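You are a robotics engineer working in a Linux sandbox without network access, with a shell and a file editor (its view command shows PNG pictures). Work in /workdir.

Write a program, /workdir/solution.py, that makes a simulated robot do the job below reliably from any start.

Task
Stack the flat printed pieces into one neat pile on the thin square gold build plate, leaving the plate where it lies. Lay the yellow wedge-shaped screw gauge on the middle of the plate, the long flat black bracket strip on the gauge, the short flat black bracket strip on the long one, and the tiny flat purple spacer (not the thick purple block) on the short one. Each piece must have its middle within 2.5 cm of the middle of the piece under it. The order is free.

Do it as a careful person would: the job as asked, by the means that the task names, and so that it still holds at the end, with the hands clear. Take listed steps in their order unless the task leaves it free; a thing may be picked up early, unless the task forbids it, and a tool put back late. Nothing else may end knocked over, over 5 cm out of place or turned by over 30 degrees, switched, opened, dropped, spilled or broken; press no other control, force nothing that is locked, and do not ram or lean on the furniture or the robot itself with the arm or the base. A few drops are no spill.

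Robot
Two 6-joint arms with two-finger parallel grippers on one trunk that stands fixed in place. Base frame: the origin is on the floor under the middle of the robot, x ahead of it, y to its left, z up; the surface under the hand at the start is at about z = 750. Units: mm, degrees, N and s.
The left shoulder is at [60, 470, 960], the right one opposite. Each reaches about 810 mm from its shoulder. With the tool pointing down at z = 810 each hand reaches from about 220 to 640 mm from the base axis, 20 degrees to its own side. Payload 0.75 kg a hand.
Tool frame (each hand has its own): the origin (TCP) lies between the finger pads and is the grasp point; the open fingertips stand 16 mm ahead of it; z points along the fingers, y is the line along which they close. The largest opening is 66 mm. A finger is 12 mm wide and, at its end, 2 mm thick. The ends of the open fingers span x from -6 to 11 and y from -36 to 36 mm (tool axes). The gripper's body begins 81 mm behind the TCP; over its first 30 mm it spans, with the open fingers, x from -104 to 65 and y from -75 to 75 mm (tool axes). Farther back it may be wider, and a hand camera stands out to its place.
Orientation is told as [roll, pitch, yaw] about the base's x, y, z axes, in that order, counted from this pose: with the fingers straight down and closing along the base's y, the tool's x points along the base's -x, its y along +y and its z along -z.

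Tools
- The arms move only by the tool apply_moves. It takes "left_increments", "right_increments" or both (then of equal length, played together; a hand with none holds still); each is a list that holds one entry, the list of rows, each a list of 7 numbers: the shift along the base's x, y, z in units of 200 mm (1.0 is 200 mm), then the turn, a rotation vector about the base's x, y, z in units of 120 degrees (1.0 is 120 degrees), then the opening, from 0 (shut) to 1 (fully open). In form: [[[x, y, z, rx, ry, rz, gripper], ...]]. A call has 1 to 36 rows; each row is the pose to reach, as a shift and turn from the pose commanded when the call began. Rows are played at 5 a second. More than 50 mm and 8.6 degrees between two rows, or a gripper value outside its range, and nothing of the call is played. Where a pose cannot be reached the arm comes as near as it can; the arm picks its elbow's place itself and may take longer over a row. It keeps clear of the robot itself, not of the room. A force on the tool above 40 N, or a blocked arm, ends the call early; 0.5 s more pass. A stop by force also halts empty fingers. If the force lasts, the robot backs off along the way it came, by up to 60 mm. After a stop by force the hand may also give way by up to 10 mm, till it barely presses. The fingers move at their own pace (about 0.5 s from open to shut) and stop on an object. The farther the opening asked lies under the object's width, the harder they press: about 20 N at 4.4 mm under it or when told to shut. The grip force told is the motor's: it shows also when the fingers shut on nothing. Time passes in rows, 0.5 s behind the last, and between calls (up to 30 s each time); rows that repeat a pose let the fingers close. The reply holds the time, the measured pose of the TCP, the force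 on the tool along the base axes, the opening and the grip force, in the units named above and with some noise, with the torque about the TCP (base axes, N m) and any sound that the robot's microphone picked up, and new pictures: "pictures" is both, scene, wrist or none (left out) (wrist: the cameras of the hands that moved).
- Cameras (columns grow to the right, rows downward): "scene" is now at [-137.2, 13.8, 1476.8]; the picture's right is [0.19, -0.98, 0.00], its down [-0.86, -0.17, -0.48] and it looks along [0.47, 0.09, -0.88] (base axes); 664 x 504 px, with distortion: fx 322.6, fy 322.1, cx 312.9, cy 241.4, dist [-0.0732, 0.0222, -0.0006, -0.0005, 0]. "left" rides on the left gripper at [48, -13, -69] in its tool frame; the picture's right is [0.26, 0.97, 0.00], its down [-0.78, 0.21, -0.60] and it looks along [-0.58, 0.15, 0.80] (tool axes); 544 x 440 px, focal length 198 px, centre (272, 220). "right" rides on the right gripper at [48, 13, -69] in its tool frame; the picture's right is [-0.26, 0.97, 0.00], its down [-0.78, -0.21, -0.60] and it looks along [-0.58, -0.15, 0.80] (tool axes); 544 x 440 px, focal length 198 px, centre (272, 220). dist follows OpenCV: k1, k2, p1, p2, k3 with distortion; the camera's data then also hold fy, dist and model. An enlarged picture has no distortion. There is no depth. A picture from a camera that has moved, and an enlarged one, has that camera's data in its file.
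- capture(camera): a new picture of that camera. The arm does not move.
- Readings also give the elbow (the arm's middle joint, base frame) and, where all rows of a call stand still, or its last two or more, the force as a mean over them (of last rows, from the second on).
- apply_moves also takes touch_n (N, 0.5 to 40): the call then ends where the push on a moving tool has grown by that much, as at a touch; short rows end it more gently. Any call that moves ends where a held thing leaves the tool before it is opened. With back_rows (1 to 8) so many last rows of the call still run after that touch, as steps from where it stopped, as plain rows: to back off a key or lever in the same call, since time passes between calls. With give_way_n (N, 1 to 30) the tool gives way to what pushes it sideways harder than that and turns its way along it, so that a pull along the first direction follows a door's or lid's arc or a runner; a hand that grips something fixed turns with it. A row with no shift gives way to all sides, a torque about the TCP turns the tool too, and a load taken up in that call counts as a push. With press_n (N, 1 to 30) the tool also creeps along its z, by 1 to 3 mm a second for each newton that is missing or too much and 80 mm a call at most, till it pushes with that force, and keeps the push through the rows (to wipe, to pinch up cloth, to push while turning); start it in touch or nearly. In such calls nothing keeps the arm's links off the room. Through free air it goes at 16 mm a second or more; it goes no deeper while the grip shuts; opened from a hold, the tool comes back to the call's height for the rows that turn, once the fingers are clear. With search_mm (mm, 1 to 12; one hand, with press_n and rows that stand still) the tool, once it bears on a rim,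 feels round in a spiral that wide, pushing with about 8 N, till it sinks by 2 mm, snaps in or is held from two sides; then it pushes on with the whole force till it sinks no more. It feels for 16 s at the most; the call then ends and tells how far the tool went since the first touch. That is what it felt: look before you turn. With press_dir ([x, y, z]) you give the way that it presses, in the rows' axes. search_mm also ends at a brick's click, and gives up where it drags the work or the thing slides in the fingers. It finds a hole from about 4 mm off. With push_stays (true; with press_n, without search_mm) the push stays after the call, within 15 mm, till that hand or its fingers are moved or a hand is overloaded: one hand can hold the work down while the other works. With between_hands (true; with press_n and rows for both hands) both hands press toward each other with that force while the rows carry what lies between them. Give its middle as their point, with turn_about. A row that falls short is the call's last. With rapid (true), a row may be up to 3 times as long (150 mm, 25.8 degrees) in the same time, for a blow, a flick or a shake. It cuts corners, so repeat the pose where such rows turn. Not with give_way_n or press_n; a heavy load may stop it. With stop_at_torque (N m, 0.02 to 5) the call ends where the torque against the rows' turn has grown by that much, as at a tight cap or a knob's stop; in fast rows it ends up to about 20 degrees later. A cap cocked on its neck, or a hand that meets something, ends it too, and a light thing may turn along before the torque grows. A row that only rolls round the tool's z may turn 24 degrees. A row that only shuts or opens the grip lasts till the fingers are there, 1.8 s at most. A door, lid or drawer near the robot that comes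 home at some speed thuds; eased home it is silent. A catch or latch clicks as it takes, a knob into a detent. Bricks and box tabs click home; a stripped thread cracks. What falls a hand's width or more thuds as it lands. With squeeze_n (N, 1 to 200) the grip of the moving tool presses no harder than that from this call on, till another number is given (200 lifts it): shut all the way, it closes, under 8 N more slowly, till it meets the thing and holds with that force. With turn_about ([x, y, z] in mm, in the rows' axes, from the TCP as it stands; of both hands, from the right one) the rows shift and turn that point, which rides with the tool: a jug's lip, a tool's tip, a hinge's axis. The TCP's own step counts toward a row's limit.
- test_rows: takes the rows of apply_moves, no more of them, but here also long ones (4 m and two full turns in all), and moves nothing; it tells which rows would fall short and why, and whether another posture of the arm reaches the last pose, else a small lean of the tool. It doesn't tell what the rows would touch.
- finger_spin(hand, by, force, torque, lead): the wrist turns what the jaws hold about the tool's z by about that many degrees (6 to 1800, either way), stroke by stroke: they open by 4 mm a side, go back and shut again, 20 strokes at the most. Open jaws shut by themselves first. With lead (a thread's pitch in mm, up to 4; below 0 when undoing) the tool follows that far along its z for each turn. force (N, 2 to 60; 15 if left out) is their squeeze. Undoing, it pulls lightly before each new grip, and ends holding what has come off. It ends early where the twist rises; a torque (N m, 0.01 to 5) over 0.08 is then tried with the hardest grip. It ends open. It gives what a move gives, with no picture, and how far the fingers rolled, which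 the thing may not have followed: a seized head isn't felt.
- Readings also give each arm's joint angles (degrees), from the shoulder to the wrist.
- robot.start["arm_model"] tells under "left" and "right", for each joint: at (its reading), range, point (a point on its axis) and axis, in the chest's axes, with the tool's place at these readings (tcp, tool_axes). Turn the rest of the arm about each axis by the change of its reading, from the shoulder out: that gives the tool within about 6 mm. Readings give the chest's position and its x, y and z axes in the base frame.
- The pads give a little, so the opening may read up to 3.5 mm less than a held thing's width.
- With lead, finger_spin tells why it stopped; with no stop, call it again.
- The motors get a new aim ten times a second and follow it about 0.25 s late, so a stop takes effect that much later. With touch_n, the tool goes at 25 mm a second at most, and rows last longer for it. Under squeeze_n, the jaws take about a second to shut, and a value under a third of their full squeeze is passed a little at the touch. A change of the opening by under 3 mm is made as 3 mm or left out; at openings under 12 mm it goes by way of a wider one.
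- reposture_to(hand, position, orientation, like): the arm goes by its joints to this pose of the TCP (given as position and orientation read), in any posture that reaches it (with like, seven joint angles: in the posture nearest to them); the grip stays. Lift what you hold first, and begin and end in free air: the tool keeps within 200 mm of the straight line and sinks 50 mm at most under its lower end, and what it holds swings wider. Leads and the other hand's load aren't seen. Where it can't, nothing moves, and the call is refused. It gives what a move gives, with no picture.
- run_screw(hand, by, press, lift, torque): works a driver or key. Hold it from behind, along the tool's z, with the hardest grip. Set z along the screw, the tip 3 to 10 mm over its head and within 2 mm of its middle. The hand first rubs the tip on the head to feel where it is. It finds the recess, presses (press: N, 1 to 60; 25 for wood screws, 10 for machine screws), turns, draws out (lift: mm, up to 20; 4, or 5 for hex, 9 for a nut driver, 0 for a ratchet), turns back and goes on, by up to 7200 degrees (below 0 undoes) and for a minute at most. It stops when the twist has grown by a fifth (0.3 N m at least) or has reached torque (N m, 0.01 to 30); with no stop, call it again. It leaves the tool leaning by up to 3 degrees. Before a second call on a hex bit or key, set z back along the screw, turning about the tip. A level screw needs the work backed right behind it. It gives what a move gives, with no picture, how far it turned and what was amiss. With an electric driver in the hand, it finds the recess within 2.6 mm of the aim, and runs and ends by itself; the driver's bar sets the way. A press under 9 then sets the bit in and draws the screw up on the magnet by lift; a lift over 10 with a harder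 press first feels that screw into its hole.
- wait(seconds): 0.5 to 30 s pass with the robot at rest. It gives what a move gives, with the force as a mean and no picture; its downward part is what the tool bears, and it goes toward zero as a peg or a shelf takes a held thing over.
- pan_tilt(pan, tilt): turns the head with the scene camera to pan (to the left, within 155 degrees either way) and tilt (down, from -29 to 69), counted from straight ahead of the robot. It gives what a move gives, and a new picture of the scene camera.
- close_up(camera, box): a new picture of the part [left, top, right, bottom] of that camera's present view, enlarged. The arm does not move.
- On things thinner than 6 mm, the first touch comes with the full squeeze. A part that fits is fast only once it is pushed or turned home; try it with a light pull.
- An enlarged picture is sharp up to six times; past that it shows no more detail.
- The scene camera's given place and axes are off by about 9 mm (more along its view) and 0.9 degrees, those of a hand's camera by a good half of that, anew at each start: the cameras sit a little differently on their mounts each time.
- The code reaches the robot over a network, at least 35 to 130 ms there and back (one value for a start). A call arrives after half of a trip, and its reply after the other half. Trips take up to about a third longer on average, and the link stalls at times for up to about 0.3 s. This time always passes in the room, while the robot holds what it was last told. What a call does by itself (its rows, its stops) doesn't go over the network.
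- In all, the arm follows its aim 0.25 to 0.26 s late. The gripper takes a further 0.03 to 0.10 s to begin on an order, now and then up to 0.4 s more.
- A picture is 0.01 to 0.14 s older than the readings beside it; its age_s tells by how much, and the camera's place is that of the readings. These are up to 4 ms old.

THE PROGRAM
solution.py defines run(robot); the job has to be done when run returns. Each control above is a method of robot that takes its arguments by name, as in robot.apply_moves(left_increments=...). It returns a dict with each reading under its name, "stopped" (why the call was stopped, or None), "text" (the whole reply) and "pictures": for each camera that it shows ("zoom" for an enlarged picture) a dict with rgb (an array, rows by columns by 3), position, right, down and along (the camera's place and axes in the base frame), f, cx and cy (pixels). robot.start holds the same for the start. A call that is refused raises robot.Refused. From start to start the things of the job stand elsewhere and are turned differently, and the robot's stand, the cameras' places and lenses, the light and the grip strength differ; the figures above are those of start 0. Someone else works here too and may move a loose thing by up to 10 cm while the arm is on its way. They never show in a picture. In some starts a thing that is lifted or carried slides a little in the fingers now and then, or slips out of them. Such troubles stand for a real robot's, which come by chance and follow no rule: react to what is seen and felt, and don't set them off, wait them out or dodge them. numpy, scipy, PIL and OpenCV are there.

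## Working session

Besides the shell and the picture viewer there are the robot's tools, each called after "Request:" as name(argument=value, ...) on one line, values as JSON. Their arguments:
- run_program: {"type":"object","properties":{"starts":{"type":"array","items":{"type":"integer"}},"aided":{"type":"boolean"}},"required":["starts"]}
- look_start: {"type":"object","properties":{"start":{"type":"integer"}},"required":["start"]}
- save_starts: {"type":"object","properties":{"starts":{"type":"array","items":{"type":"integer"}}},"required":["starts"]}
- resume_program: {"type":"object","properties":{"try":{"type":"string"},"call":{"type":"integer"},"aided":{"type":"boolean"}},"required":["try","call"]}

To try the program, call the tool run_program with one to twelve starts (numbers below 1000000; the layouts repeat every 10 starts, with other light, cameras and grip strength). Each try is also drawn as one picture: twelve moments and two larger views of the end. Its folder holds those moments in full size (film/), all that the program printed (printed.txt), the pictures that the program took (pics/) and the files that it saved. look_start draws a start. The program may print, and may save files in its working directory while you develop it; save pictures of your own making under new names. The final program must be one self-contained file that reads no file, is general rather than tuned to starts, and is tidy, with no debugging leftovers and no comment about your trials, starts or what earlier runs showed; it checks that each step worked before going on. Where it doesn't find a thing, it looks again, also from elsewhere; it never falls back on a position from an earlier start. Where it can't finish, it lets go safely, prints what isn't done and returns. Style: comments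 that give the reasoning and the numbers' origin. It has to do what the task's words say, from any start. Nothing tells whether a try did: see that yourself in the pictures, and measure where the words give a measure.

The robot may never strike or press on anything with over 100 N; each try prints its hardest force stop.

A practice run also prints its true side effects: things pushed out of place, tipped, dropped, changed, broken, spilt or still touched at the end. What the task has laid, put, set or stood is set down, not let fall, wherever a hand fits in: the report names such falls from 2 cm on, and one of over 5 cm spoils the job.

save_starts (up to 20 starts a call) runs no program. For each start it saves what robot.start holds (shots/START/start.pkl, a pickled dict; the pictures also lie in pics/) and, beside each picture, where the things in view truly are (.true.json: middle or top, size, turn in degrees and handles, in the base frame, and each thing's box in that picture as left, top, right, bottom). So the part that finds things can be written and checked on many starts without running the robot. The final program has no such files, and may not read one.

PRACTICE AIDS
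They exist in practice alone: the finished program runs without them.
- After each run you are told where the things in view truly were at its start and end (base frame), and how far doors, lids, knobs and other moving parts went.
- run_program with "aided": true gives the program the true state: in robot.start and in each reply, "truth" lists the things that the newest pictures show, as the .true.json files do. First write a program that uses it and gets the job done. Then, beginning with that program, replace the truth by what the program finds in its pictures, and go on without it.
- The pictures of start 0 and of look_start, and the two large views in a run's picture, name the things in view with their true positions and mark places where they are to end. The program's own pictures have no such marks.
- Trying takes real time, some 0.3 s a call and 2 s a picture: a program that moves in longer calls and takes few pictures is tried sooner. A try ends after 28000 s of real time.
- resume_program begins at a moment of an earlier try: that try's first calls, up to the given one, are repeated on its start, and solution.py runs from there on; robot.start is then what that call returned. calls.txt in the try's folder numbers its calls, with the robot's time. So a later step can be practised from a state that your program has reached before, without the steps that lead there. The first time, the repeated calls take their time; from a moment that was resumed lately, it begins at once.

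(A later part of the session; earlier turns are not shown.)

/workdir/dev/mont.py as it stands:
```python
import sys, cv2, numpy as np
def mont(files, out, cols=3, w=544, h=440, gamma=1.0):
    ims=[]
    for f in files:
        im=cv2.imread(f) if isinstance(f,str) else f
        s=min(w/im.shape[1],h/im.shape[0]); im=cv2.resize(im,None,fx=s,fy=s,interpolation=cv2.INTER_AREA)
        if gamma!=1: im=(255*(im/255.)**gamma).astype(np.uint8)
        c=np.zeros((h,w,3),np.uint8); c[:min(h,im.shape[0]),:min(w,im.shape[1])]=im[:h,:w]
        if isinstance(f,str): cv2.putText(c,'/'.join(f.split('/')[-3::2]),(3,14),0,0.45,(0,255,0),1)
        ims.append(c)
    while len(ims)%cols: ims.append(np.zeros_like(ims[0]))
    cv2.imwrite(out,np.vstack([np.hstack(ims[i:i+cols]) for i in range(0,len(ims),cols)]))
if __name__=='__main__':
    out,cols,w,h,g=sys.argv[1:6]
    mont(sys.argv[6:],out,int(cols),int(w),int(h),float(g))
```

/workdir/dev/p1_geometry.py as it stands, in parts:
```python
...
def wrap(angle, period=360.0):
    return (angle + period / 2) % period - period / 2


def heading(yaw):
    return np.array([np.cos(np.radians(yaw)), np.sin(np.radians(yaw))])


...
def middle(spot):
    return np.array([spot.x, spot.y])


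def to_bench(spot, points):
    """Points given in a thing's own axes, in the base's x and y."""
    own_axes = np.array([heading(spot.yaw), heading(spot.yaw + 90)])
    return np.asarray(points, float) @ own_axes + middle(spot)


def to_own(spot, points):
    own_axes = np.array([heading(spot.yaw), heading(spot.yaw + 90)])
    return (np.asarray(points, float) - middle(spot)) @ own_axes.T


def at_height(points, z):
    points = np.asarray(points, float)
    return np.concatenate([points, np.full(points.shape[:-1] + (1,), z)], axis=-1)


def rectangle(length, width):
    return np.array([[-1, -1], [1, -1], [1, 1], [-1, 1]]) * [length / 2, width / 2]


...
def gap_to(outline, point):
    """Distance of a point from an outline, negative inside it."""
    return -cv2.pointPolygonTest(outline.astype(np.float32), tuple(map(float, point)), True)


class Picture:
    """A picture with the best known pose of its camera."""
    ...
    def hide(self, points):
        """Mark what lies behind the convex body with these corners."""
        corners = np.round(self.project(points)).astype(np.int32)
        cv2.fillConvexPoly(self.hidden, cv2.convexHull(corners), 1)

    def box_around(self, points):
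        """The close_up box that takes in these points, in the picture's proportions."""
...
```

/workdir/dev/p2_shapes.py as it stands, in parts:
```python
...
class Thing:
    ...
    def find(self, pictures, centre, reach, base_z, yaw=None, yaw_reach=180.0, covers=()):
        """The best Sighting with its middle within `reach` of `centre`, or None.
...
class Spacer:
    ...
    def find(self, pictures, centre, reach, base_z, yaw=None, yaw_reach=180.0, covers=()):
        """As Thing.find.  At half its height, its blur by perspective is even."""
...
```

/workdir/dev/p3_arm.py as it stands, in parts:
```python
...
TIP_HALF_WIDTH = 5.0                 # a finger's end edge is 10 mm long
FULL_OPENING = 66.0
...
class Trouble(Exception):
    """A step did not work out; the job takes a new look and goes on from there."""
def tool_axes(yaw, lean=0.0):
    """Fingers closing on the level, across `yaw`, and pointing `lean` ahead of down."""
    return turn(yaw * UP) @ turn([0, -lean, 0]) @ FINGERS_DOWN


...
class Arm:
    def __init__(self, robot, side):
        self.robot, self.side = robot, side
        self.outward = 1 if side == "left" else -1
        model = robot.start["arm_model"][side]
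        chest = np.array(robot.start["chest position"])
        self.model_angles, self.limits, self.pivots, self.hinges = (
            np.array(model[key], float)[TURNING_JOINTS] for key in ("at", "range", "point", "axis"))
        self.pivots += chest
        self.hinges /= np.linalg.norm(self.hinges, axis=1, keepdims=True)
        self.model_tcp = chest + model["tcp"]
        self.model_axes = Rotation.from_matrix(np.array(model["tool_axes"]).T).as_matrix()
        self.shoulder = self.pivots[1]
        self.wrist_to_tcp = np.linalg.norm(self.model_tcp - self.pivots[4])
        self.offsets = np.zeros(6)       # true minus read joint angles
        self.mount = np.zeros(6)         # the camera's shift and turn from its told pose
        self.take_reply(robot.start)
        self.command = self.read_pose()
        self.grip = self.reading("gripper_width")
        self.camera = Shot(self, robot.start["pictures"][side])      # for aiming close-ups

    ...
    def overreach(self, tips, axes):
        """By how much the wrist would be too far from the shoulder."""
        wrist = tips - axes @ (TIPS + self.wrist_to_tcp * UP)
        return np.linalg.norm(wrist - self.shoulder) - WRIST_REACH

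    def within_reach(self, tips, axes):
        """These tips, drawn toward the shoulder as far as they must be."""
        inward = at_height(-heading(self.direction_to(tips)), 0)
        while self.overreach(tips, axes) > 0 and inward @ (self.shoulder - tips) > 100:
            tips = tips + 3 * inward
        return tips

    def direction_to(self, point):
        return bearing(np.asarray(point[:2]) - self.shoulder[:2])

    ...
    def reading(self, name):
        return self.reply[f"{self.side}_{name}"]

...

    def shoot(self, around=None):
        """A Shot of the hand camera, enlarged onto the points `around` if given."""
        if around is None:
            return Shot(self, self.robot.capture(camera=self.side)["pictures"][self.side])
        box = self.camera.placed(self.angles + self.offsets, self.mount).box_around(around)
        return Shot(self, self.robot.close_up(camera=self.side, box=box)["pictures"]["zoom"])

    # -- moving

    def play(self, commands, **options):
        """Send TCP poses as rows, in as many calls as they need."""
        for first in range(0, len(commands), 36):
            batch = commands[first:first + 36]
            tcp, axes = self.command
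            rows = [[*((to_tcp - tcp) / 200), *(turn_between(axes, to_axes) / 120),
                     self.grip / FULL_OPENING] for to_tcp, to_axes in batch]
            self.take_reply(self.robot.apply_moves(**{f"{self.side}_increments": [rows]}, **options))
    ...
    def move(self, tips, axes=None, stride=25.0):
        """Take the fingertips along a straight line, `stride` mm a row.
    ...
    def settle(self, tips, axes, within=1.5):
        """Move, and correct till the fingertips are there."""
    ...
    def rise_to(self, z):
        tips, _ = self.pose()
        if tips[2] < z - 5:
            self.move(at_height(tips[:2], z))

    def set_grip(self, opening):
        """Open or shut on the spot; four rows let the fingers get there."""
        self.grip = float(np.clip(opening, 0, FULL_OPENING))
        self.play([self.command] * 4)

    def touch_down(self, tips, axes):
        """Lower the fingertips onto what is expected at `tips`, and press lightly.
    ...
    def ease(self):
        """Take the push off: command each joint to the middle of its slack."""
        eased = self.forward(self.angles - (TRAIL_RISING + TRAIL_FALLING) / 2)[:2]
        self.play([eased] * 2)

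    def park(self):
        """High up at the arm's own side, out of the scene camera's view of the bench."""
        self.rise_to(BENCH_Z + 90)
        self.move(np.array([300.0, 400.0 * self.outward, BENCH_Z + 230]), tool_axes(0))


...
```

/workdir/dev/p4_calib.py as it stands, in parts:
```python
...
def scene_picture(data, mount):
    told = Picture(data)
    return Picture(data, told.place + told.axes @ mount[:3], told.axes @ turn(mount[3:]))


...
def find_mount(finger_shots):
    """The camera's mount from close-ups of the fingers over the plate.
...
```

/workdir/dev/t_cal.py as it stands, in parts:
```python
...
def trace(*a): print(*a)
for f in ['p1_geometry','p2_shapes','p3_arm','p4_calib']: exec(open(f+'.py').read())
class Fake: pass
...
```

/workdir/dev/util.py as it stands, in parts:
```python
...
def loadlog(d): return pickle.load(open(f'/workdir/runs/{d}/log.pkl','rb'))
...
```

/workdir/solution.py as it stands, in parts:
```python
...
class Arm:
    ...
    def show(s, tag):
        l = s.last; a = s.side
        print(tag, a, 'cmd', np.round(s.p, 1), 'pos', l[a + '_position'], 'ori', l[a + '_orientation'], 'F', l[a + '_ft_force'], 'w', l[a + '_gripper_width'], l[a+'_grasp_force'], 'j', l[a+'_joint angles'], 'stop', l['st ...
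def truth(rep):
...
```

```bash
cd /workdir/dev; cat > p0_head.py <<'E'
"""Stack the screw gauge, the two flat brackets and the spacer on the build plate.

The pieces are only 2 to 7 mm thick, so each is pinched by its edges with the
fingertips resting on what it lies on, and is set down by touch in the same way.

1. Both hands look at the plate, which tells where they truly are.
2. The scene camera finds the pieces, and shows how much of the pile stands.
3. The next piece is looked at from close by, picked up and carried low.  The
   hand looks at it and at the pile, lays it on along the pile, and looks again.
4. After any mishap the hands let go safely and the job goes on from step 2.
   It ends when step 2, with the hands away, finds the pile complete.
"""
E
cat > p5_job.py <<'E'
# ---------------------------------------------------------------------------
# The job.
# ---------------------------------------------------------------------------

# Heights of the fingertips over what they are going for.
LOOK_HEIGHT = 75.0       # the hand camera takes in all that is within 10 cm
HOVER_HEIGHT = 22.0      # over a complete pile (15 mm), with room for the arm's sag
CARRY_HEIGHT = 28.0      # over the bench; low, so that what slips does not fall far

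# The part of the bench within the arms' reach, and six enlargements that cover it.
BENCH_MIDDLE, BENCH_REACH = np.array([400.0, 0.0]), np.array([220.0, 440.0])
TILES = list(itertools.product((290, 480), (280, 0, -280)))
TILE = rectangle(230, 310)

LEANS = range(0, 31, 3)  # leaning the fingers ahead gains about 4 mm of reach a degree
ATTEMPTS = 12

# How a piece is to be taken: `hold` is the hand's spot in the piece's own axes,
# `goal_yaw` the hand's yaw over the pile.
Grip = namedtuple("Grip", "arm hold width margin lean goal_yaw")


def combine(spot, inner):
    """The spot on the bench of something that lies at `inner` in the axes of `spot`."""
    return Spot(*to_bench(spot, middle(inner)), wrap(spot.yaw + inner.yaw))


def relative(spot, other):
    """Where `other` lies in the axes of `spot`."""
    return Spot(*to_own(spot, middle(other)), wrap(other.yaw - spot.yaw))


def distance(spot, other):
    return np.linalg.norm(middle(spot) - middle(other))


def support_of(thing):
    return PILE[PILE.index(thing) - 1]


class Job:
    def __init__(self, robot):
        self.robot = robot
        self.arms = [Arm(robot, "left"), Arm(robot, "right")]
        self.bench_z = BENCH_Z
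        self.scene_mount = np.zeros(6)
        self.calibrated = False
        self.spots = {}          # where things were last seen; later ones may lie on earlier ones
        self.held = None         # the grip, and where the piece came from, while it is carried

    # -- what lies where

    def outline(self, thing):
        return to_bench(self.spots[thing], thing.outline)

    def tops(self, below=None):
        """Outline and height of each thing, or of each that may lie under `below`."""
        tops = []
        for thing in itertools.takewhile(lambda other: other is not below, self.spots):
            z = self.height_at(middle(self.spots[thing]), tops)
            tops.append((self.outline(thing), z + thing.thickness))
        return tops

    def height_at(self, point, tops):
        return max([self.bench_z] + [z for outline, z in tops if gap_to(outline, point) < 0])

    def base_z(self, thing):
        return self.height_at(middle(self.spots[thing]), self.tops(thing))

    def covers(self, thing):
        """Outlines of the pieces that may lie on a thing, widened for their shadows."""
        later = list(self.spots)[list(self.spots).index(thing) + 1:]
        return [to_bench(self.spots[other], other.outline + np.sign(other.outline)) for other in later]

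    def is_laid(self, thing):
        """Whether a piece lies on its support, well within the task's 25 mm and safe from tipping."""
        support = support_of(thing)
        if thing not in self.spots or support not in self.spots:
            return False
        place = middle(relative(self.spots[support], self.spots[thing]))
        on_top = list(self.spots).index(thing) > list(self.spots).index(support)
        return on_top and np.linalg.norm(place) < 12 and gap_to(support.outline, place) < -2.5

    def still_to_lay(self):
        return list(itertools.dropwhile(self.is_laid, PILE[1:]))

    # -- looking

    def clear_away(self, but=None):
        for arm in self.arms:
            if arm is not but:
                arm.park()

    def scene_views(self):
        """Enlargements of the whole bench, with the hands out of the way."""
        self.clear_away()
        whole = scene_picture(self.robot.pan_tilt(pan=0, tilt=56)["pictures"]["scene"], self.scene_mount)
        boxes = [whole.box_around(at_height(TILE + tile, self.bench_z)) for tile in TILES]
        return [self.robot.close_up(camera="scene", box=box)["pictures"]["zoom"] for box in boxes]

    def view_plate(self, arm, plate):
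        """Shots of the plate in four postures, between which every joint turns, and of the fingers."""
        yaw = arm.direction_to(middle(plate))

        def go(back, height, twist=0):
            axes = tool_axes(yaw + twist * arm.outward)
            tips = at_height(middle(plate) - back * heading(yaw), BENCH_Z + height)
            arm.move(arm.within_reach(tips, axes), axes, stride=40)

        arm.set_grip(40)
        go(0, 165)
        plate_shots = [arm.shoot()]
        # The scene camera's guess may be 4 cm out; the fingers must come over the plate.
        sighting = PLATE.find([plate_shots[0].picture()], middle(plate), 150, BENCH_Z)
        if not sighting:
            raise Trouble(f"the {arm.side} hand does not see the plate")
        plate = sighting.spot
        go(35, 55)
        plate_shots.append(arm.shoot())
        finger_shots = [arm.shoot_fingers()]
        arm.set_grip(20)
        finger_shots.append(arm.shoot_fingers())
        arm.set_grip(FULL_OPENING)
        arm.mount = find_mount(finger_shots)
        for posture in ((0, 110, -50), (170, 130, 90)):
            go(*posture)
            plate_shots.append(arm.shoot())
        arm.park()
        return plate, plate_shots, finger_shots

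    def calibrate(self, scene_views):
        pictures = [Picture(data) for data in scene_views]
        sighting = PLATE.find(pictures, BENCH_MIDDLE, BENCH_REACH, BENCH_Z)
        plate = sighting.spot if sighting else Spot(*BENCH_MIDDLE, 0)
        plate_shots, finger_shots = {}, {}
        for arm in self.arms:
            plate, plate_shots[arm], finger_shots[arm] = self.view_plate(arm, plate)
        plate, self.bench_z, self.scene_mount = calibrate(self.arms, plate_shots, finger_shots,
                                                          scene_views, plate)
        self.spots = {PLATE: plate}
        self.calibrated = True

    def find_again(self, thing, pictures, reach, yaw_reach=25.0):
        """Look for a thing near where it was, and note where it is."""
        spot = self.spots[thing]
        sighting = thing.find(pictures, middle(spot), reach, self.base_z(thing), spot.yaw, yaw_reach,
                              self.covers(thing))
        trace('again', thing.name, reach, np.round(spot, 1), round(self.base_z(thing), 1), '->', sighting and (np.round(sighting.spot, 1), round(sighting.quality, 2)))
        if sighting:
            self.spots[thing] = sighting.spot
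        return bool(sighting)

    def find_anywhere(self, thing, pictures):
        # The long bracket's middle holes are as far apart as the short one's.
        covers = [self.outline(LONG)] if thing is SHORT and LONG in self.spots else []
        sighting = thing.find(pictures, BENCH_MIDDLE, BENCH_REACH, self.bench_z, covers=covers)
        trace('anywhere', thing.name, sighting and (np.round(sighting.spot, 1), round(sighting.quality, 2)))
        if sighting:
            self.spots[thing] = sighting.spot
        return bool(sighting)

    def search_by_hand(self, thing):
        """Look over the bench with the hand cameras, which see what the scene camera cannot."""
        for arm in self.arms:
            self.clear_away(but=arm)
            arm.set_grip(FULL_OPENING)
            for x, y in ((330, 300), (450, 260), (450, 80), (330, 80)):
                tips, axes = np.array([x, y * arm.outward, self.bench_z + 130]), tool_axes(0)
                arm.move(arm.within_reach(tips, axes), axes, stride=40)
                if self.find_anywhere(thing, [arm.shoot().picture()]):
                    return True
        return False

    def survey(self):
        """Find all five things, with the hands clear."""
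        views = self.scene_views()
        if not self.calibrated:
            self.calibrate(views)
        pictures = [scene_picture(data, self.scene_mount) for data in views]
        for thing in reversed(list(self.spots)):
            if not self.find_again(thing, pictures, 12):
                del self.spots[thing]
        for thing in PILE:
            if thing not in self.spots and not (self.find_anywhere(thing, pictures)
                                                or self.search_by_hand(thing)):
                raise Trouble(f"the {thing.name} is not to be seen")
        self.spots = {PLATE: self.spots.pop(PLATE), **self.spots}

    def look_at(self, arm, thing, reach, yaw_reach=25.0):
        """Find a thing in an enlarged picture of the hand camera."""
        square = rectangle(2, 2) * (thing.radius + reach) + middle(self.spots[thing])
        picture = arm.shoot(at_height(square, self.base_z(thing))).picture()
        return self.find_again(thing, [picture], reach, yaw_reach)

    # -- planning

    def pile_yaw(self, thing):
        """Each piece is laid along the one under it.  The gauge sets that line:
        square to the plate, unless both arms reach the middle better at another angle."""
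        support = support_of(thing)
        if support is not PLATE:
            return self.spots[support].yaw + support.grip_yaw
        plate = self.spots[PLATE]
        tips = at_height(middle(plate), self.bench_z)

        def cost(yaw):
            leans = [min((lean for lean in LEANS if arm.overreach(tips, tool_axes(yaw, lean)) < 0), default=90)
                     for arm in self.arms]
            return max(leans) + abs(wrap(yaw - plate.yaw, 90)) / 15 + abs(yaw) / 100

        return min((wrap(plate.yaw + angle, 180) for angle in range(0, 180, 10)), key=cost)

    def holds(self, thing):
        """The ways to pinch a piece: cost, the hand's spot in its axes, its width there, and
        the margin by which each finger comes down beside it."""
        spot, base_z = self.spots[thing], self.base_z(thing)
        tops = [top for other, top in zip(self.spots, self.tops()) if other is not thing]
        ways = [(abs(shift) / 10, shift, 0) for shift in (0, 8, -8, 16, -16, 26, -26)
                if abs(shift) < thing.radius / 2]
        for cost, shift, twist in ways + [(3, 0, 90)]:
            line = Spot(*(shift * heading(thing.grip_yaw)), thing.grip_yaw + twist)
            chord = [y for y in np.arange(-60, 60, 0.25) if gap_to(thing.outline, to_bench(line, (0, y))) < 0]
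            width, hold = chord[-1] - chord[0], combine(line, Spot(0, (chord[0] + chord[-1]) / 2, 0))

            def highest(gaps):
                points = [(x, side * (width / 2 + gap)) for x in (-7, 0, 7) for side in (1, -1) for gap in gaps]
                return max(self.height_at(point, tops) for point in to_bench(combine(spot, hold), points))

            for margin in (6.0, 4.5, 3.0, 2.0):
                # Anything higher than the piece's underside is in the fingers' way, and
                # fingers that land lower would take the piece's support with it.
                misfit = max(0, highest(np.arange(0.5, margin + 4)) - base_z)
                misfit += max(0, base_z - highest([margin + 1]))
                if width + 2 * margin <= FULL_OPENING:
                    yield cost + 1.5 * (6 - margin) + 20 * misfit / thing.thickness, hold, width, margin

    def plan_grip(self, thing, goal):
        """The best hold, arm and lean.  The lean is the same at both ends, so the piece stays level."""
        _, hold, width, margin = min(self.holds(thing), key=lambda way: way[0])
        options = []
        for arm, flip, goal_flip in itertools.product(self.arms, (0, 180), (0, 180)):
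            turned = Spot(hold.x, hold.y, hold.yaw + flip)
            ends = [combine(self.spots[thing], turned), combine(combine(goal, Spot(0, 0, goal_flip)), turned)]
            twists = [wrap(end.yaw - arm.direction_to(middle(end))) for end in ends]
            leans = [lean for lean in LEANS if all(
                arm.overreach(at_height(middle(end), self.bench_z), tool_axes(end.yaw, lean)) < 0 for end in ends)]
            # The last joint turns 175 degrees either way from the arm's own line.
            if leans and np.abs(twists).max() < 150:
                cost = (leans[0] + np.abs(twists).sum() / 40 + abs(twists[0] - twists[1]) / 40
                        + abs(wrap(ends[0].yaw - arm.spot().yaw)) / 200 - arm.outward * ends[0].y / 50)
                options.append((cost, Grip(arm, turned, width, margin, leans[0], ends[1].yaw)))
        if not options:
            raise Trouble(f"neither arm reaches both the {thing.name} and the pile")
        return min(options, key=lambda option: option[0])[1]

    def goal(self, thing):
        return Spot(*middle(self.spots[support_of(thing)]), self.pile_yaw(thing) - thing.grip_yaw)

    # -- handling

    def hand_pose(self, grip, spot, z):
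        """Fingertips and tool axes that hold a piece at this spot, with its underside at z."""
        hand = combine(spot, grip.hold)
        # A leaning finger's end edge touches with its rear corner.
        lift = TIP_HALF_WIDTH * np.sin(np.radians(grip.lean))
        return at_height(middle(hand), z + lift), tool_axes(hand.yaw, grip.lean)

    def approach(self, thing):
        """Come down over a piece in stages, looking at each, as it may be moved meanwhile."""
        height = LOOK_HEIGHT
        for _ in range(8):
            grip = self.plan_grip(thing, self.goal(thing))
            arm, before = grip.arm, self.spots[thing]
            trace('grip', thing.name, arm.side, np.round(grip.hold, 1), grip[2:])
            self.clear_away(but=arm)
            tips, axes = self.hand_pose(grip, before, self.base_z(thing) + height)
            arm.rise_to(tips[2])
            arm.grip = FULL_OPENING if height == LOOK_HEIGHT else grip.width + 2 * grip.margin
            if height == LOOK_HEIGHT:
                arm.move(arm.within_reach(tips, axes), axes, stride=40)
                # Someone may have moved it by up to 10 cm.
                if not (self.look_at(arm, thing, 25) or self.look_at(arm, thing, 125, 180)):
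                    raise Trouble(f"the {thing.name} is not where it was")
            else:
                arm.settle(tips, axes)
                if not self.look_at(arm, thing, 12):
                    height = LOOK_HEIGHT
                    continue
            shift, twist = distance(before, self.spots[thing]), abs(wrap(before.yaw - self.spots[thing].yaw))
            if height == HOVER_HEIGHT and shift < 4 and twist < 8:
                return grip
            height = HOVER_HEIGHT if shift < 25 else LOOK_HEIGHT
        raise Trouble(f"the {thing.name} does not stay in one place")

    def take(self, thing):
        grip = self.approach(thing)
        arm, base_z = grip.arm, self.base_z(thing)
        pose = self.hand_pose(grip, self.spots[thing], base_z)
        arm.settle(pose[0] + 14 * UP, pose[1], within=1.0)
        arm.touch_down(*pose)
        arm.set_grip(0)
        trace('shut', arm.reading('gripper_width'), arm.reading('grasp_force'), np.round(arm.pose()[0] - pose[0], 1))
        # The pads give by up to 3.5 mm.
        if not -4.5 < arm.reading("gripper_width") - grip.width < 3.5:
            arm.ease()
            arm.set_grip(grip.width + 2 * grip.margin)
            raise Trouble(f"the fingers did not close on the {thing.name}")
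        self.spots[thing] = self.spots.pop(thing)
        self.held = (grip, pose)
        arm.move(at_height(pose[0][:2], max(self.bench_z + CARRY_HEIGHT, base_z + 15)), stride=8)
        self.check_hold(thing, grip)
        return grip

    def check_hold(self, thing, grip):
        trace('hold', grip.arm.reading('gripper_width'), np.round(grip.arm.pose()[0], 1))
        if grip.arm.reading("gripper_width") < grip.width / 2:
            raise Trouble(f"the {thing.name} has slipped out")

    def look_before_laying(self, thing, grip):
        """Hold the piece beside the pile and see both; returns the grip as it is by now."""
        arm, support = grip.arm, support_of(thing)
        goal = self.goal(thing)
        goal = min((goal, combine(goal, Spot(0, 0, 180))),
                   key=lambda spot: abs(wrap(spot.yaw + grip.hold.yaw - grip.goal_yaw)))
        tips, axes = self.hand_pose(grip, goal, self.bench_z + CARRY_HEIGHT)
        side = axes[:, 1] * np.sign(axes[:, 1] @ (arm.shoulder - tips))
        arm.move(arm.within_reach(tips + 32 * side - 10 * axes[:, 0] * (1, 1, 0), axes), axes)
        self.check_hold(thing, grip)
        hand, z = arm.spot(), arm.pose()[0][2] - (tips[2] - self.bench_z - CARRY_HEIGHT)
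        carried = combine(hand, relative(grip.hold, Spot(0, 0, 0)))
        square = rectangle(2, 2) * (support.radius + 10) + middle(goal)
        corners = [*at_height(square, self.bench_z), *at_height(to_bench(carried, thing.outline), z)]
        picture = arm.shoot(corners).picture()
        sighting = thing.find([picture], middle(carried), 15, z, carried.yaw, 15)
        trace('in hand', sighting and (np.round(relative(carried, sighting.spot), 1), round(sighting.quality, 2)))
        if sighting:
            carried = sighting.spot
            grip = grip._replace(hold=relative(carried, hand))
        picture.hide(np.concatenate([at_height(to_bench(carried, thing.outline + np.sign(thing.outline)), z + up)
                                     for up in (0, thing.thickness)]))
        self.spots[thing] = Spot(0, 0, 0)
        if not self.find_again(support, [picture], 15):
            raise Trouble(f"the {support.name} is not where it was")
        return grip

    def set_down(self, grip, tips, axes):
        arm = grip.arm
        arm.move(at_height(tips[:2], max(arm.pose()[0][2], tips[2] + 14)), axes)
        arm.settle(tips + 14 * UP, axes, within=1.0)
        arm.touch_down(tips, axes)
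        arm.ease()
        trace('eased', np.round(arm.pose()[0] - tips, 1), arm.reading('gripper_width'))
        arm.set_grip(grip.width + 12)
        self.held = None
        trace('opened', np.round(arm.pose()[0] - tips, 1))
        arm.move(arm.pose()[0] + 15 * UP, stride=5)
        trace('risen', np.round(arm.pose()[0] - tips, 1))

    def lay(self, thing, grip):
        grip = self.look_before_laying(thing, grip)
        arm, support = grip.arm, support_of(thing)
        goal = self.goal(thing)
        goal = min((goal, combine(goal, Spot(0, 0, 180))),
                   key=lambda spot: abs(wrap(spot.yaw + grip.hold.yaw - grip.goal_yaw)))
        tips, axes = self.hand_pose(grip, goal, self.base_z(support) + support.thickness)
        self.set_down(grip, tips, axes)
        self.spots[thing] = goal
        arm.grip = FULL_OPENING
        arm.move(arm.within_reach(tips + 45 * UP, axes), axes)
        if not (self.look_at(arm, thing, 15) and self.is_laid(thing)):
            raise Trouble(f"the {thing.name} does not lie in the middle of the {support.name}")

    def let_go(self):
        """After a mishap: put back what is still held, and lift the fingers clear."""
        if self.held:
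            (grip, pose), self.held = self.held, None
            if grip.arm.reading("gripper_width") > grip.width / 2:
                self.set_down(grip, *pose)
        for arm in self.arms:
            arm.rise_to(self.bench_z + LOOK_HEIGHT)


def run(robot):
    job = Job(robot)
    for attempt in range(ATTEMPTS):
        try:
            job.let_go()
            job.survey()
            if not job.still_to_lay():
                print("The pile is complete.")
                return
            for thing in job.still_to_lay():
                job.lay(thing, job.take(thing))
        except (Trouble, robot.Refused) as trouble:
            print(f"Taking a new look: {trouble}.")
    print("Not done: still to be laid are", ", ".join(thing.name for thing in job.still_to_lay()))
E
python3 - <<'E'
s=open('/workdir/dev/p3_arm.py').read()
s=s.replace('''    # -- moving
''','''    def shoot_fingers(self):
        """A Shot enlarged onto the fingertips, with 30 mm to spare for the mount's error."""
        tips, axes = self.pose()
        return self.shoot([tips + axes @ (x, y, 0) for x, y in rectangle(50, 90)])

    # -- moving
''')
s=s.replace('''        self.rise_to(BENCH_Z + 90)
        self.move(np.array([300.0, 400.0 * self.outward, BENCH_Z + 230]), tool_axes(0))
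''','''        place = np.array([300.0, 400.0 * self.outward, BENCH_Z + 230])
        if np.linalg.norm(self.pose()[0] - place) > 50:
            self.rise_to(BENCH_Z + 90)
            self.move(place, tool_axes(0), stride=40)
''')
open('/workdir/dev/p3_arm.py','w').write(s)
E
cat > debug_tail.py <<'E'
import pickle, time, traceback
np.set_printoptions(suppress=True, linewidth=220, precision=2)
_TRACE = []
_REC = [None]
def trace(*a):
    _TRACE.append(f"[{len(_REC[0].log) - 1 if _REC[0] else 0}] " + " ".join(str(x) for x in a))
class Rec:
    def __init__(s, robot):
        s._r = robot; s.log = [('start', {}, robot.start)]; s.start = robot.start; s.Refused = robot.Refused; s.last = {}
    def __getattr__(s, n):
        f = getattr(s._r, n)
        def call(**kw):
            r = f(**kw); s.log.append((n, kw, r))
            if r.get('stopped'): trace('STOPPED', r['stopped'])
            t = r.get('truth')
            if t:
                for x in (t.get('things', t) if isinstance(t, dict) else t):
                    if x['name'] in [p.name for p in PILE]:
                        v = (x['centre'], x.get('yaw'), x.get('tilt'), x.get('foot_top_z'))
                        if s.last.get(x['name']) != v: trace('   TRUTH', x['name'], *v)
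                        s.last[x['name']] = v
            return r
        return call
_run = run
_print = print
def print(*a):
    trace('PRINT', *a); _print(*a)
def run(robot):
    robot = _REC[0] = Rec(robot)
    t0 = time.time()
    try: _run(robot)
    except Exception: trace(traceback.format_exc()); _print(traceback.format_exc()[-600:])
    finally:
        trace('real time', round(time.time() - t0), 'clock', [r['clock'] for n, k, r in robot.log if 'clock' in r][-1])
        open('trace.txt', 'w').write("\n".join(_TRACE) + "\n")
        pickle.dump(robot.log, open('log.pkl', 'wb'))
E
cat > build.py <<'E'
import sys,re
parts=['p0_head','p1_geometry','p2_shapes','p3_arm','p4_calib','p5_job']
src=[open(f'/workdir/dev/{p}.py').read().strip('\n') for p in parts]
s=src[0]+'\n\n'+'\n\n\n'.join(src[1:])+'\n'
if 'final' in sys.argv:
    s=''.join(l for l in s.splitlines(True) if not l.lstrip().startswith('trace('))
    assert 'trace' not in s
else:
    s+='\n\n'+open('/workdir/dev/debug_tail.py').read()
for a in sys.argv[1:]:
    if '=' in a:
        k,v=a.split('='); s=re.sub(rf'^{k} = .*$',f'{k} = {v}',s,flags=re.M)
open('/workdir/solution.py','w').write(s); compile(s,'solution.py','exec'); print(len(s.splitlines()),'lines')
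E
python3 build.py ATTEMPTS=2
```

```text
1324 lines
```

Request:
run_program(starts=[0], aided=true)

```text
start 0: the program ran to its end; ended at 112 s after 74 calls; force stops 0; side effects: none; picture: runs/004_start0/film.png
truly, at the start (base frame, mm): screw gauge middle [270.0, 208.0, 751.0], turned -90.0 degrees; gold build plate middle [323.0, -11.0, 751.0], turned 148.0 degrees; long flat bracket middle [283.0, -177.0, 751.0], turned 0.0 degrees; short flat bracket middle [390.0, 284.0, 751.0], turned 0.0 degrees; purple spacer middle [260.0, -290.0, 753.0], turned -50.0 degrees; sanding block middle [520.0, 170.0, 765.0], turned -86.0 degrees; kitchen scale tare button middle [511.0, -208.0, 769.0], slid to -0.0 (shut 0.0, open 2.0); brass brush middle [547.0, 320.0, 756.0], turned -5.0 degrees; sponge middle [520.0, 20.0, 766.0]; kitchen scale middle [595.0, -150.0, 759.0], turned -88.0 degrees; pliers middle [487.0, -372.0, 758.0], turned -86.0 degrees; short hex key middle [663.0, 218.0, 751.0], turned -102.0 degrees; press handle middle [621.0, -370.0, 954.0], slid to -0.0 (shut 0.0, open 58.0); lab beaker middle [670.0, 90.0, 797.0], turned -90.0 degrees; iron's lead middle [669.0, -326.0, 972.0]; long hex key middle [709.0, 264.0, 751.0], turned -65.0 degrees
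truly, at the end (base frame, mm): screw gauge middle [366.0, 226.0, 751.0], turned -80.0 degrees; gold build plate middle [323.0, -11.0, 751.0], turned 148.0 degrees; long flat bracket middle [283.0, -177.0, 751.0], turned 0.0 degrees; short flat bracket middle [390.0, 284.0, 751.0], turned 0.0 degrees; purple spacer middle [260.0, -290.0, 753.0], turned -50.0 degrees; sanding block middle [520.0, 170.0, 765.0], turned -86.0 degrees; pliers middle [487.0, -372.0, 758.0], turned -86.0 degrees; press handle middle [621.0, -370.0, 954.0], slid to -0.0 (shut 0.0, open 58.0); sponge middle [520.0, 20.0, 766.0]; brass brush middle [547.0, 320.0, 756.0], turned -5.0 degrees; filament end middle [609.0, 244.0, 752.0], turned -96.0 degrees; printed block middle [550.0, -510.0, 760.0], turned -90.0 degrees; kitchen scale tare button middle [511.0, -208.0, 769.0], slid to -0.0 (shut 0.0, open 2.0); glue stick middle [495.0, -640.0, 798.0], turned -90.0 degrees; iron's lead middle [669.0, -326.0, 972.0]; printed block middle [550.0, -590.0, 760.0], turned -90.0 degrees
truly, parts that move: kitchen scale tare button slides from 0 (shut) to 2 (open) mm: -0 at the start, -0 to -0 on the way, -0 at the end; press handle slides from 0 (shut) to 58 (open) mm: -0 at the start, -0 to -0 on the way, -0 at the end; insert press switch turns from -12 (shut) to 12 (open) degrees: -12 at the start, -12 to -12 on the way, -12 at the end
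Taking a new look: the left arm was stopped: stopped in row 5 (left hand): the held thing left the tool; the commanded pose is now the measured one.
Taking a new look: the screw gauge is not where it was.
Not done: still to be laid are screw gauge, long flat bracket, short flat bracket, purple spacer
```

```bash
cd /workdir; cut -c1-260 runs/004_start0/trace.txt
```

```text
[1]    TRUTH screw gauge [270.0, 208.0, 751.0] -90.0 0 [750.0, 753.0]
[1]    TRUTH gold build plate [323.0, -11.0, 751.0] 148.0 0 [750.0, 751.0]
[1]    TRUTH long flat bracket [283.0, -177.0, 751.0] 0.0 0 [750.0, 752.0]
[1]    TRUTH short flat bracket [390.0, 284.0, 751.0] 0.0 0 [750.0, 752.0]
[1]    TRUTH purple spacer [260.0, -290.0, 753.0] -50.0 0 [750.0, 757.0]
[18] mount [ 2.1 -0.8  4.6 -0.3  0.2  0.2] [[64, 64], [64, 64]]
[32] mount [-5.1  2.4 -2.1 -0.3 -0.  -0.1] [[64, 64], [59, 64]]
[37] calib 0 [323.7 -13.8  57.5 750.2  -5.6   3.5  -3.    0.2   0.5   0.6] [[0, 170, 14, 0, 85, 17, 64, 64, 138, 126, 129, 67, 64, 64, 135, 106, 131, 34], [0, 152, 14, 0, 85, 17, 64, 64, 138, 121, 129, 67, 57, 64, 135, 106, 131, 28]]
[37]    left [ 1.93  0.33 -0.46 -4.25 -1.36 -2.14] [ 1.4 -1.4  3.7 -0.5  0.9  0.1]
[37]    right [-0.64  0.29 -0.24  0.46  0.34 -0.17] [-5.8  2.4 -2.8 -0.3  0.6 -0.1]
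[37] again gold build plate 12 [323.7 -13.8  57.5] 750.2 -> (array([323.8, -13.7,  57.6]), np.float64(0.89))
[37] anywhere screw gauge (array([265.5, 202.2, -89.8]), np.float64(0.68))
[37] anywhere long flat bracket (array([ 284.9, -176.4,   -0.2]), np.float64(0.9))
[37] anywhere short flat bracket (array([395.2, 283.4,  -0.4]), np.float64(0.91))
[37] anywhere purple spacer (array([ 261.5, -288.8,  129.8]), 0.89)
[37] grip screw gauge left [ 0.1 -0.4  9. ] (np.float64(28.75), 6.0, 0, np.float64(-32.3570362717347))
[39] again screw gauge 25 [265.5 202.2 -89.8] 750.2 -> (array([263.7, 208.3, -90.1]), np.float64(0.87))
[39] grip screw gauge left [ 0.1 -0.4  9. ] (np.float64(28.75), 6.0, 0, np.float64(-32.3570362717347))
[41] again screw gauge 12 [263.7 208.3 -90.1] 750.2 -> (array([263.2, 208.4, -90. ]), np.float64(0.88))
[49] touch left [0.2 1.  3.3] 1.24 [1.9, -1.4, 5.3] [ 0.2 -0.1  0.1]
[50] touch left [-1.2  0.5  0.7] 2.57 [-2.2, 2.1, 5.5] [0.1 0.2 0.3]
[51] touch left [-0.2 -1.9  0.1] 0.6 [0.8, -0.9, 5.5] [-0.6 -0.  -0.3]
[52] touch left [-0.8 -0.4 -0.2] 0.31 [-5.1, 4.6, 6.4] [-0.1  0.2 -0.6]
[53] touch left [-0.5 -0.5 -0.3] 0.06 [-6.7, 5.9, 14.9] [ 0.1  0.  -0.6]
[54]    TRUTH screw gauge [272.0, 208.0, 752.0] -89.0 0 [750.0, 753.0]
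[54] shut 28.8 19.7 [ 2.4  0.1 -0.2]
[55] STOPPED stopped in row 5 (left hand): the held thing left the tool; the commanded pose is now the measured one
[55]    TRUTH screw gauge [269.0, 209.0, 751.0] -82.0 0 [750.0, 753.0]
[55] PRINT Taking a new look: the left arm was stopped: stopped in row 5 (left hand): the held thing left the tool; the commanded pose is now the measured one.
[65] again screw gauge 12 [263.2 208.4 -90. ] 750.2 -> (array([266. , 201.6, -81.4]), np.float64(0.64))
[65] again purple spacer 12 [ 261.5 -288.8  129.8] 750.2 -> (array([ 261.4, -288.8,  129.9]), 0.89)
[65] again short flat bracket 12 [395.2 283.4  -0.4] 750.2 -> (array([395.2, 283.5,  -0.3]), np.float64(0.91))
[65] again long flat bracket 12 [ 284.9 -176.4   -0.2] 750.2 -> (array([ 284.8, -176.3,   -0.3]), np.float64(0.91))
[65] again gold build plate 12 [323.8 -13.7  57.6] 750.2 -> (array([323.9, -14. ,  57.7]), np.float64(0.89))
[65] grip screw gauge left [ 0.1 -0.4  9. ] (np.float64(28.75), 6.0, 0, np.float64(-32.34247875364761))
[67] again screw gauge 25 [266.  201.6 -81.4] 750.2 -> (array([263.2, 207.4, -81.4]), np.float64(0.9))
[67] grip screw gauge left [ 0.1 -0.4  9. ] (np.float64(28.75), 6.0, 0, np.float64(-32.34247875364761))
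[68]    TRUTH screw gauge [351.0, 224.0, 751.0] -80.0 0 [750.0, 753.0]
[69]    TRUTH screw gauge [366.0, 226.0, 751.0] -80.0 0 [750.0, 753.0]
[70] again screw gauge 12 [263.2 207.4 -81.4] 750.2 -> None
[70] grip screw gauge left [ 0.1 -0.4  9. ] (np.float64(28.75), 6.0, 0, np.float64(-32.34247875364761))
[73] again screw gauge 25 [263.2 207.4 -81.4] 750.2 -> None
[74] again screw gauge 125 [263.2 207.4 -81.4] 750.2 -> None
[74] PRINT Taking a new look: the screw gauge is not where it was.
[74] PRINT Not done: still to be laid are screw gauge, long flat bracket, short flat bracket, purple spacer
[74] real time 204 clock 111.5
```

View /workdir/runs/004_start0/film.png

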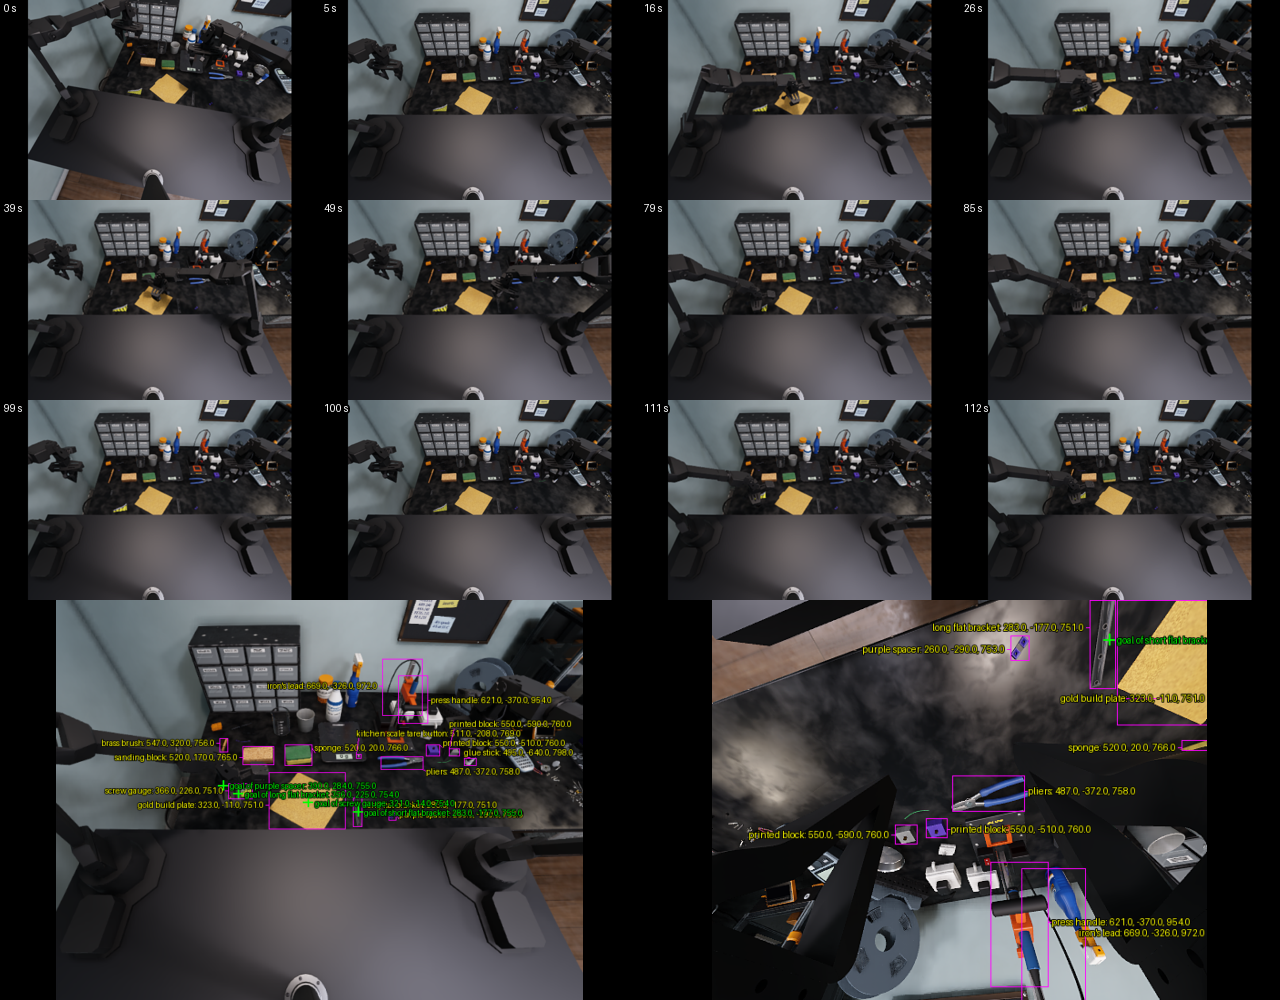

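```bash
cd /workdir; cat > dev/show.py <<'E'
import sys; sys.path.insert(0,'/workdir/dev')
from util import *
log=loadlog(sys.argv[1]); side=sys.argv[2]
for i in range(int(sys.argv[3]),int(sys.argv[4])+1):
    n,kw,r=log[i]
    if 'clock' not in r: print(i,n,kw); continue
    rows=kw.get(side+'_increments',[[]])[0]
    print(i,n,len(rows),np.round(np.array(rows[-1])*[200,200,200,120,120,120,66],1).tolist() if rows else '', 't',r['clock'],r[side+'_position'],r[side+'_orientation'],'F',r[side+'_ft_force'],'w',r[side+'_gripper_width'],r[side+'_grasp_force'],r['stopped'] or '',r.get('sound',''))
E
python3 dev/show.py 004_start0 left 40 57; python3 -c "
import sys; sys.path.insert(0,'dev')
from util import *
log=loadlog('004_start0'); print(log[55][2]['text'][:400]); print(log[55][2].keys())"; ls runs/004_start0/film runs/004_start0/pics | grep -v json | tr '\n' ' '
```

```text
40 apply_moves 4 [-5.0, 11.3, -59.1, 1.7, -0.4, -0.0, 40.8] t 76.0 [260.0, 211.3, 789.3] [-3.4, -0.2, -74.0] F [4.0, -3.5, 6.4] w 40.8 0.1  
41 close_up {'camera': 'left', 'box': [133, 0, 483, 283]}
42 apply_moves 2 [-0.3, 2.1, -8.7, 0.7, -0.2, 0.4, 40.8] t 77.4 [259.7, 214.1, 780.2] [-2.8, 0.3, -73.5] F [4.3, -2.8, 5.7] w 40.8 0.1  
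43 apply_moves 2 [0.3, -1.7, 1.3, 0.0, 0.4, -0.1, 40.8] t 78.4 [256.4, 216.6, 778.2] [-3.4, 1.5, -73.6] F [-7.4, 11.2, 3.1] w 40.8 0.0  
44 apply_moves 2 [6.4, -5.1, 6.8, -1.7, -1.1, 0.1, 40.8] t 79.4 [257.8, 214.5, 778.4] [-3.5, 0.9, -73.6] F [-4.1, 3.4, -3.2] w 40.8 0.1  
45 apply_moves 2 [4.2, -3.8, 7.4, -1.0, -1.2, 0.0, 40.8] t 80.4 [261.4, 212.3, 783.2] [-2.9, 0.1, -73.9] F [-2.8, 1.3, -8.8] w 40.8 0.1  
46 apply_moves 2 [-2.8, 2.7, -6.8, 0.8, 0.6, 0.3, 40.8] t 81.3 [263.6, 210.5, 783.1] [-2.4, -0.6, -73.4] F [2.5, -2.2, 0.1] w 40.8 0.0  
47 apply_moves 4 [-4.2, 2.9, -8.7, 0.8, 0.9, -0.2, 40.8] t 82.7 [262.2, 210.1, 779.4] [-2.7, -0.4, -73.3] F [0.5, 0.1, 5.2] w 40.8 0.0  
48 apply_moves 4 [-3.0, 4.9, -9.3, 0.9, 0.5, -0.3, 40.8] t 84.1 [259.7, 213.2, 771.6] [-3.1, 0.5, -73.9] F [2.7, -3.9, 5.7] w 40.8 0.1  
49 apply_moves 2 [1.3, -0.5, -1.5, -0.1, -0.3, 0.4, 40.8] t 85.1 [261.0, 213.8, 770.3] [-2.7, 0.5, -73.4] F [1.9, -1.4, 5.3] w 40.8 0.1  
50 apply_moves 2 [-0.3, -2.5, -1.1, -0.5, 0.2, -0.1, 40.8] t 86.1 [259.8, 213.3, 767.8] [-3.0, 0.5, -73.2] F [-2.2, 2.1, 5.5] w 40.8 0.1  
51 apply_moves 2 [1.6, -0.6, -1.4, -0.1, -0.3, -0.4, 40.8] t 87.1 [260.9, 211.1, 767.2] [-2.9, -0.3, -73.7] F [0.8, -0.9, 5.5] w 40.8 0.1  
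52 apply_moves 2 [-1.3, 3.4, -1.4, 1.1, 0.4, 0.2, 40.8] t 88.0 [260.2, 212.4, 766.9] [-3.0, 0.3, -74.0] F [-5.1, 4.6, 6.4] w 40.8 0.1  
53 apply_moves 2 [0.4, -0.5, -1.6, -0.1, -0.1, 0.0, 40.8] t 89.0 [260.5, 212.4, 766.8] [-2.8, 0.4, -74.0] F [-6.7, 5.9, 14.9] w 40.2 0.0  
54 apply_moves 4 [0.0, 0.0, 0.0, 0.0, 0.0, 0.0, 0.0] t 90.6 [263.3, 213.1, 766.8] [-2.5, 0.3, -73.8] F [-0.7, 1.3, 15.7] w 28.8 19.7  
55 apply_moves 5 [1.8, -7.0, 45.9, -2.1, -1.3, -0.1, 0.0] t 92.5 [258.6, 213.8, 797.5] [-3.2, 0.5, -73.7] F [-2.3, 3.8, -1.8] w 0.0 15.7 stopped in row 5 (left hand): the held thing left the tool; the commanded pose is now the measured one 
56 apply_moves 3 [2.2, -5.3, 52.3, -1.4, -0.5, -0.4, 0.0] t 93.7 [257.4, 212.4, 840.2] [-3.7, 0.3, -74.3] F [-2.8, 1.5, -10.0] w 0.0 15.1  
57 apply_moves 2 [-0.6, -0.1, 16.5, -0.1, 0.1, -0.2, 0.0] t 94.6 [257.4, 211.6, 856.4] [-3.7, 0.2, -74.4] F [-1.5, 1.6, -10.3] w 0.0 15.1  
clock: 92.5
left_position: [258.6, 213.8, 797.5]
left_orientation: [-3.2, 0.5, -73.7]
left_ft_force: [-2.3, 3.8, -1.8]
left_wrist_torque: [-0.31, -0.18, 0.05]
left_gripper_width: 0.0
left_grasp_force: 15.7
left_joint angles: [50.5, 16.5, 0.0, 124.7, 4.2, 40.6, -26.5]
left_elbow: [150.0, 359.8, 1230.9]
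right_position: [302.7, -398.5, 1007.0]
right_orientation: [1.5, -1.1, 0.0]
right_ft_force: [4.8,
dict_keys(['stopped', 'text', 'clock', 'left_position', 'left_orientation', 'left_ft_force', 'left_wrist_torque', 'left_gripper_width', 'left_grasp_force', 'left_joint angles', 'left_elbow', 'right_position', 'right_orientation', 'right_ft_force', 'right_wrist_torque', 'right_gripper_width', 'right_grasp_force', 'right_joint angles', 'right_elbow', "left joints allow a turn about the tool's z of", 'chest position', 'chest axes', 'head pan, tilt', 'stopped in row 5 (left hand)', 'truth', 'pictures'])
runs/004_start0/film: 00_0s.png 01_5s.png 02_16s.png 03_26s.png 04_39s.png 05_49s.png 06_79s.png 07_85s.png 08_99s.png 09_100s.png 10_111s.png 11_112s.png  runs/004_start0/pics: 000_left.png 000_right.png 000_scene.png 003_scene.png 004_zoom.png 005_zoom.png 006_zoom.png 007_zoom.png 008_zoom.png 009_zoom.png 013_left.png 015_left.png 016_zoom.png 018_zoom.png 022_left.png 025_left.png 030_right.png 032_right.png 033_zoom.png 035_zoom.png 039_right.png 042_right.png 046_zoom.png 048_zoom.png 070_scene.png 071_zoom.png 072_zoom.png 073_zoom.png 074_zoom.png 075_zoom.png 076_zoom.png 079_zoom.png 082_zoom.png 086_zoom.png 087_zoom.png 
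```

```bash
cd /workdir; sed -n 50,58p runs/004_start0/calls.txt | cut -c1-200; cd dev; python3 mont.py m.png 3 544 440 0.7 ../runs/004_start0/pics/046_zoom.png ../runs/004_start0/pics/048_zoom.png ../runs/004_start0/pics/087_zoom.png; cat > /workdir/solution.py <<'E'
import numpy as np
def run(robot):
    def show(r):
        g=[x for x in r['truth'] if x['name']=='screw gauge']
        print(r['left_position'], r['left_ft_force'][2], r['left_gripper_width'], r['left_grasp_force'], g and (g[0]['centre'],g[0]['yaw'],g[0]['tilt'],g[0]['foot_top_z']), (r['stopped'] or '')[:50])
    show(robot.start)
    robot.close_up(camera='left', box=[181,130,363,277])
    for k in range(12):
        r=robot.apply_moves(left_increments=[[[0,0,3/200,0,0,0,0]]]); show(r)
        if k in (5,9): robot.close_up(camera='left', box=[181,130,363,277])
E
```

```text
50 86.1 s apply_moves
51 87.1 s apply_moves
52 88.0 s apply_moves
53 89.0 s apply_moves
54 90.6 s apply_moves
55 92.5 s apply_moves
56 93.7 s apply_moves
57 94.6 s apply_moves
58 98.8 s apply_moves
```

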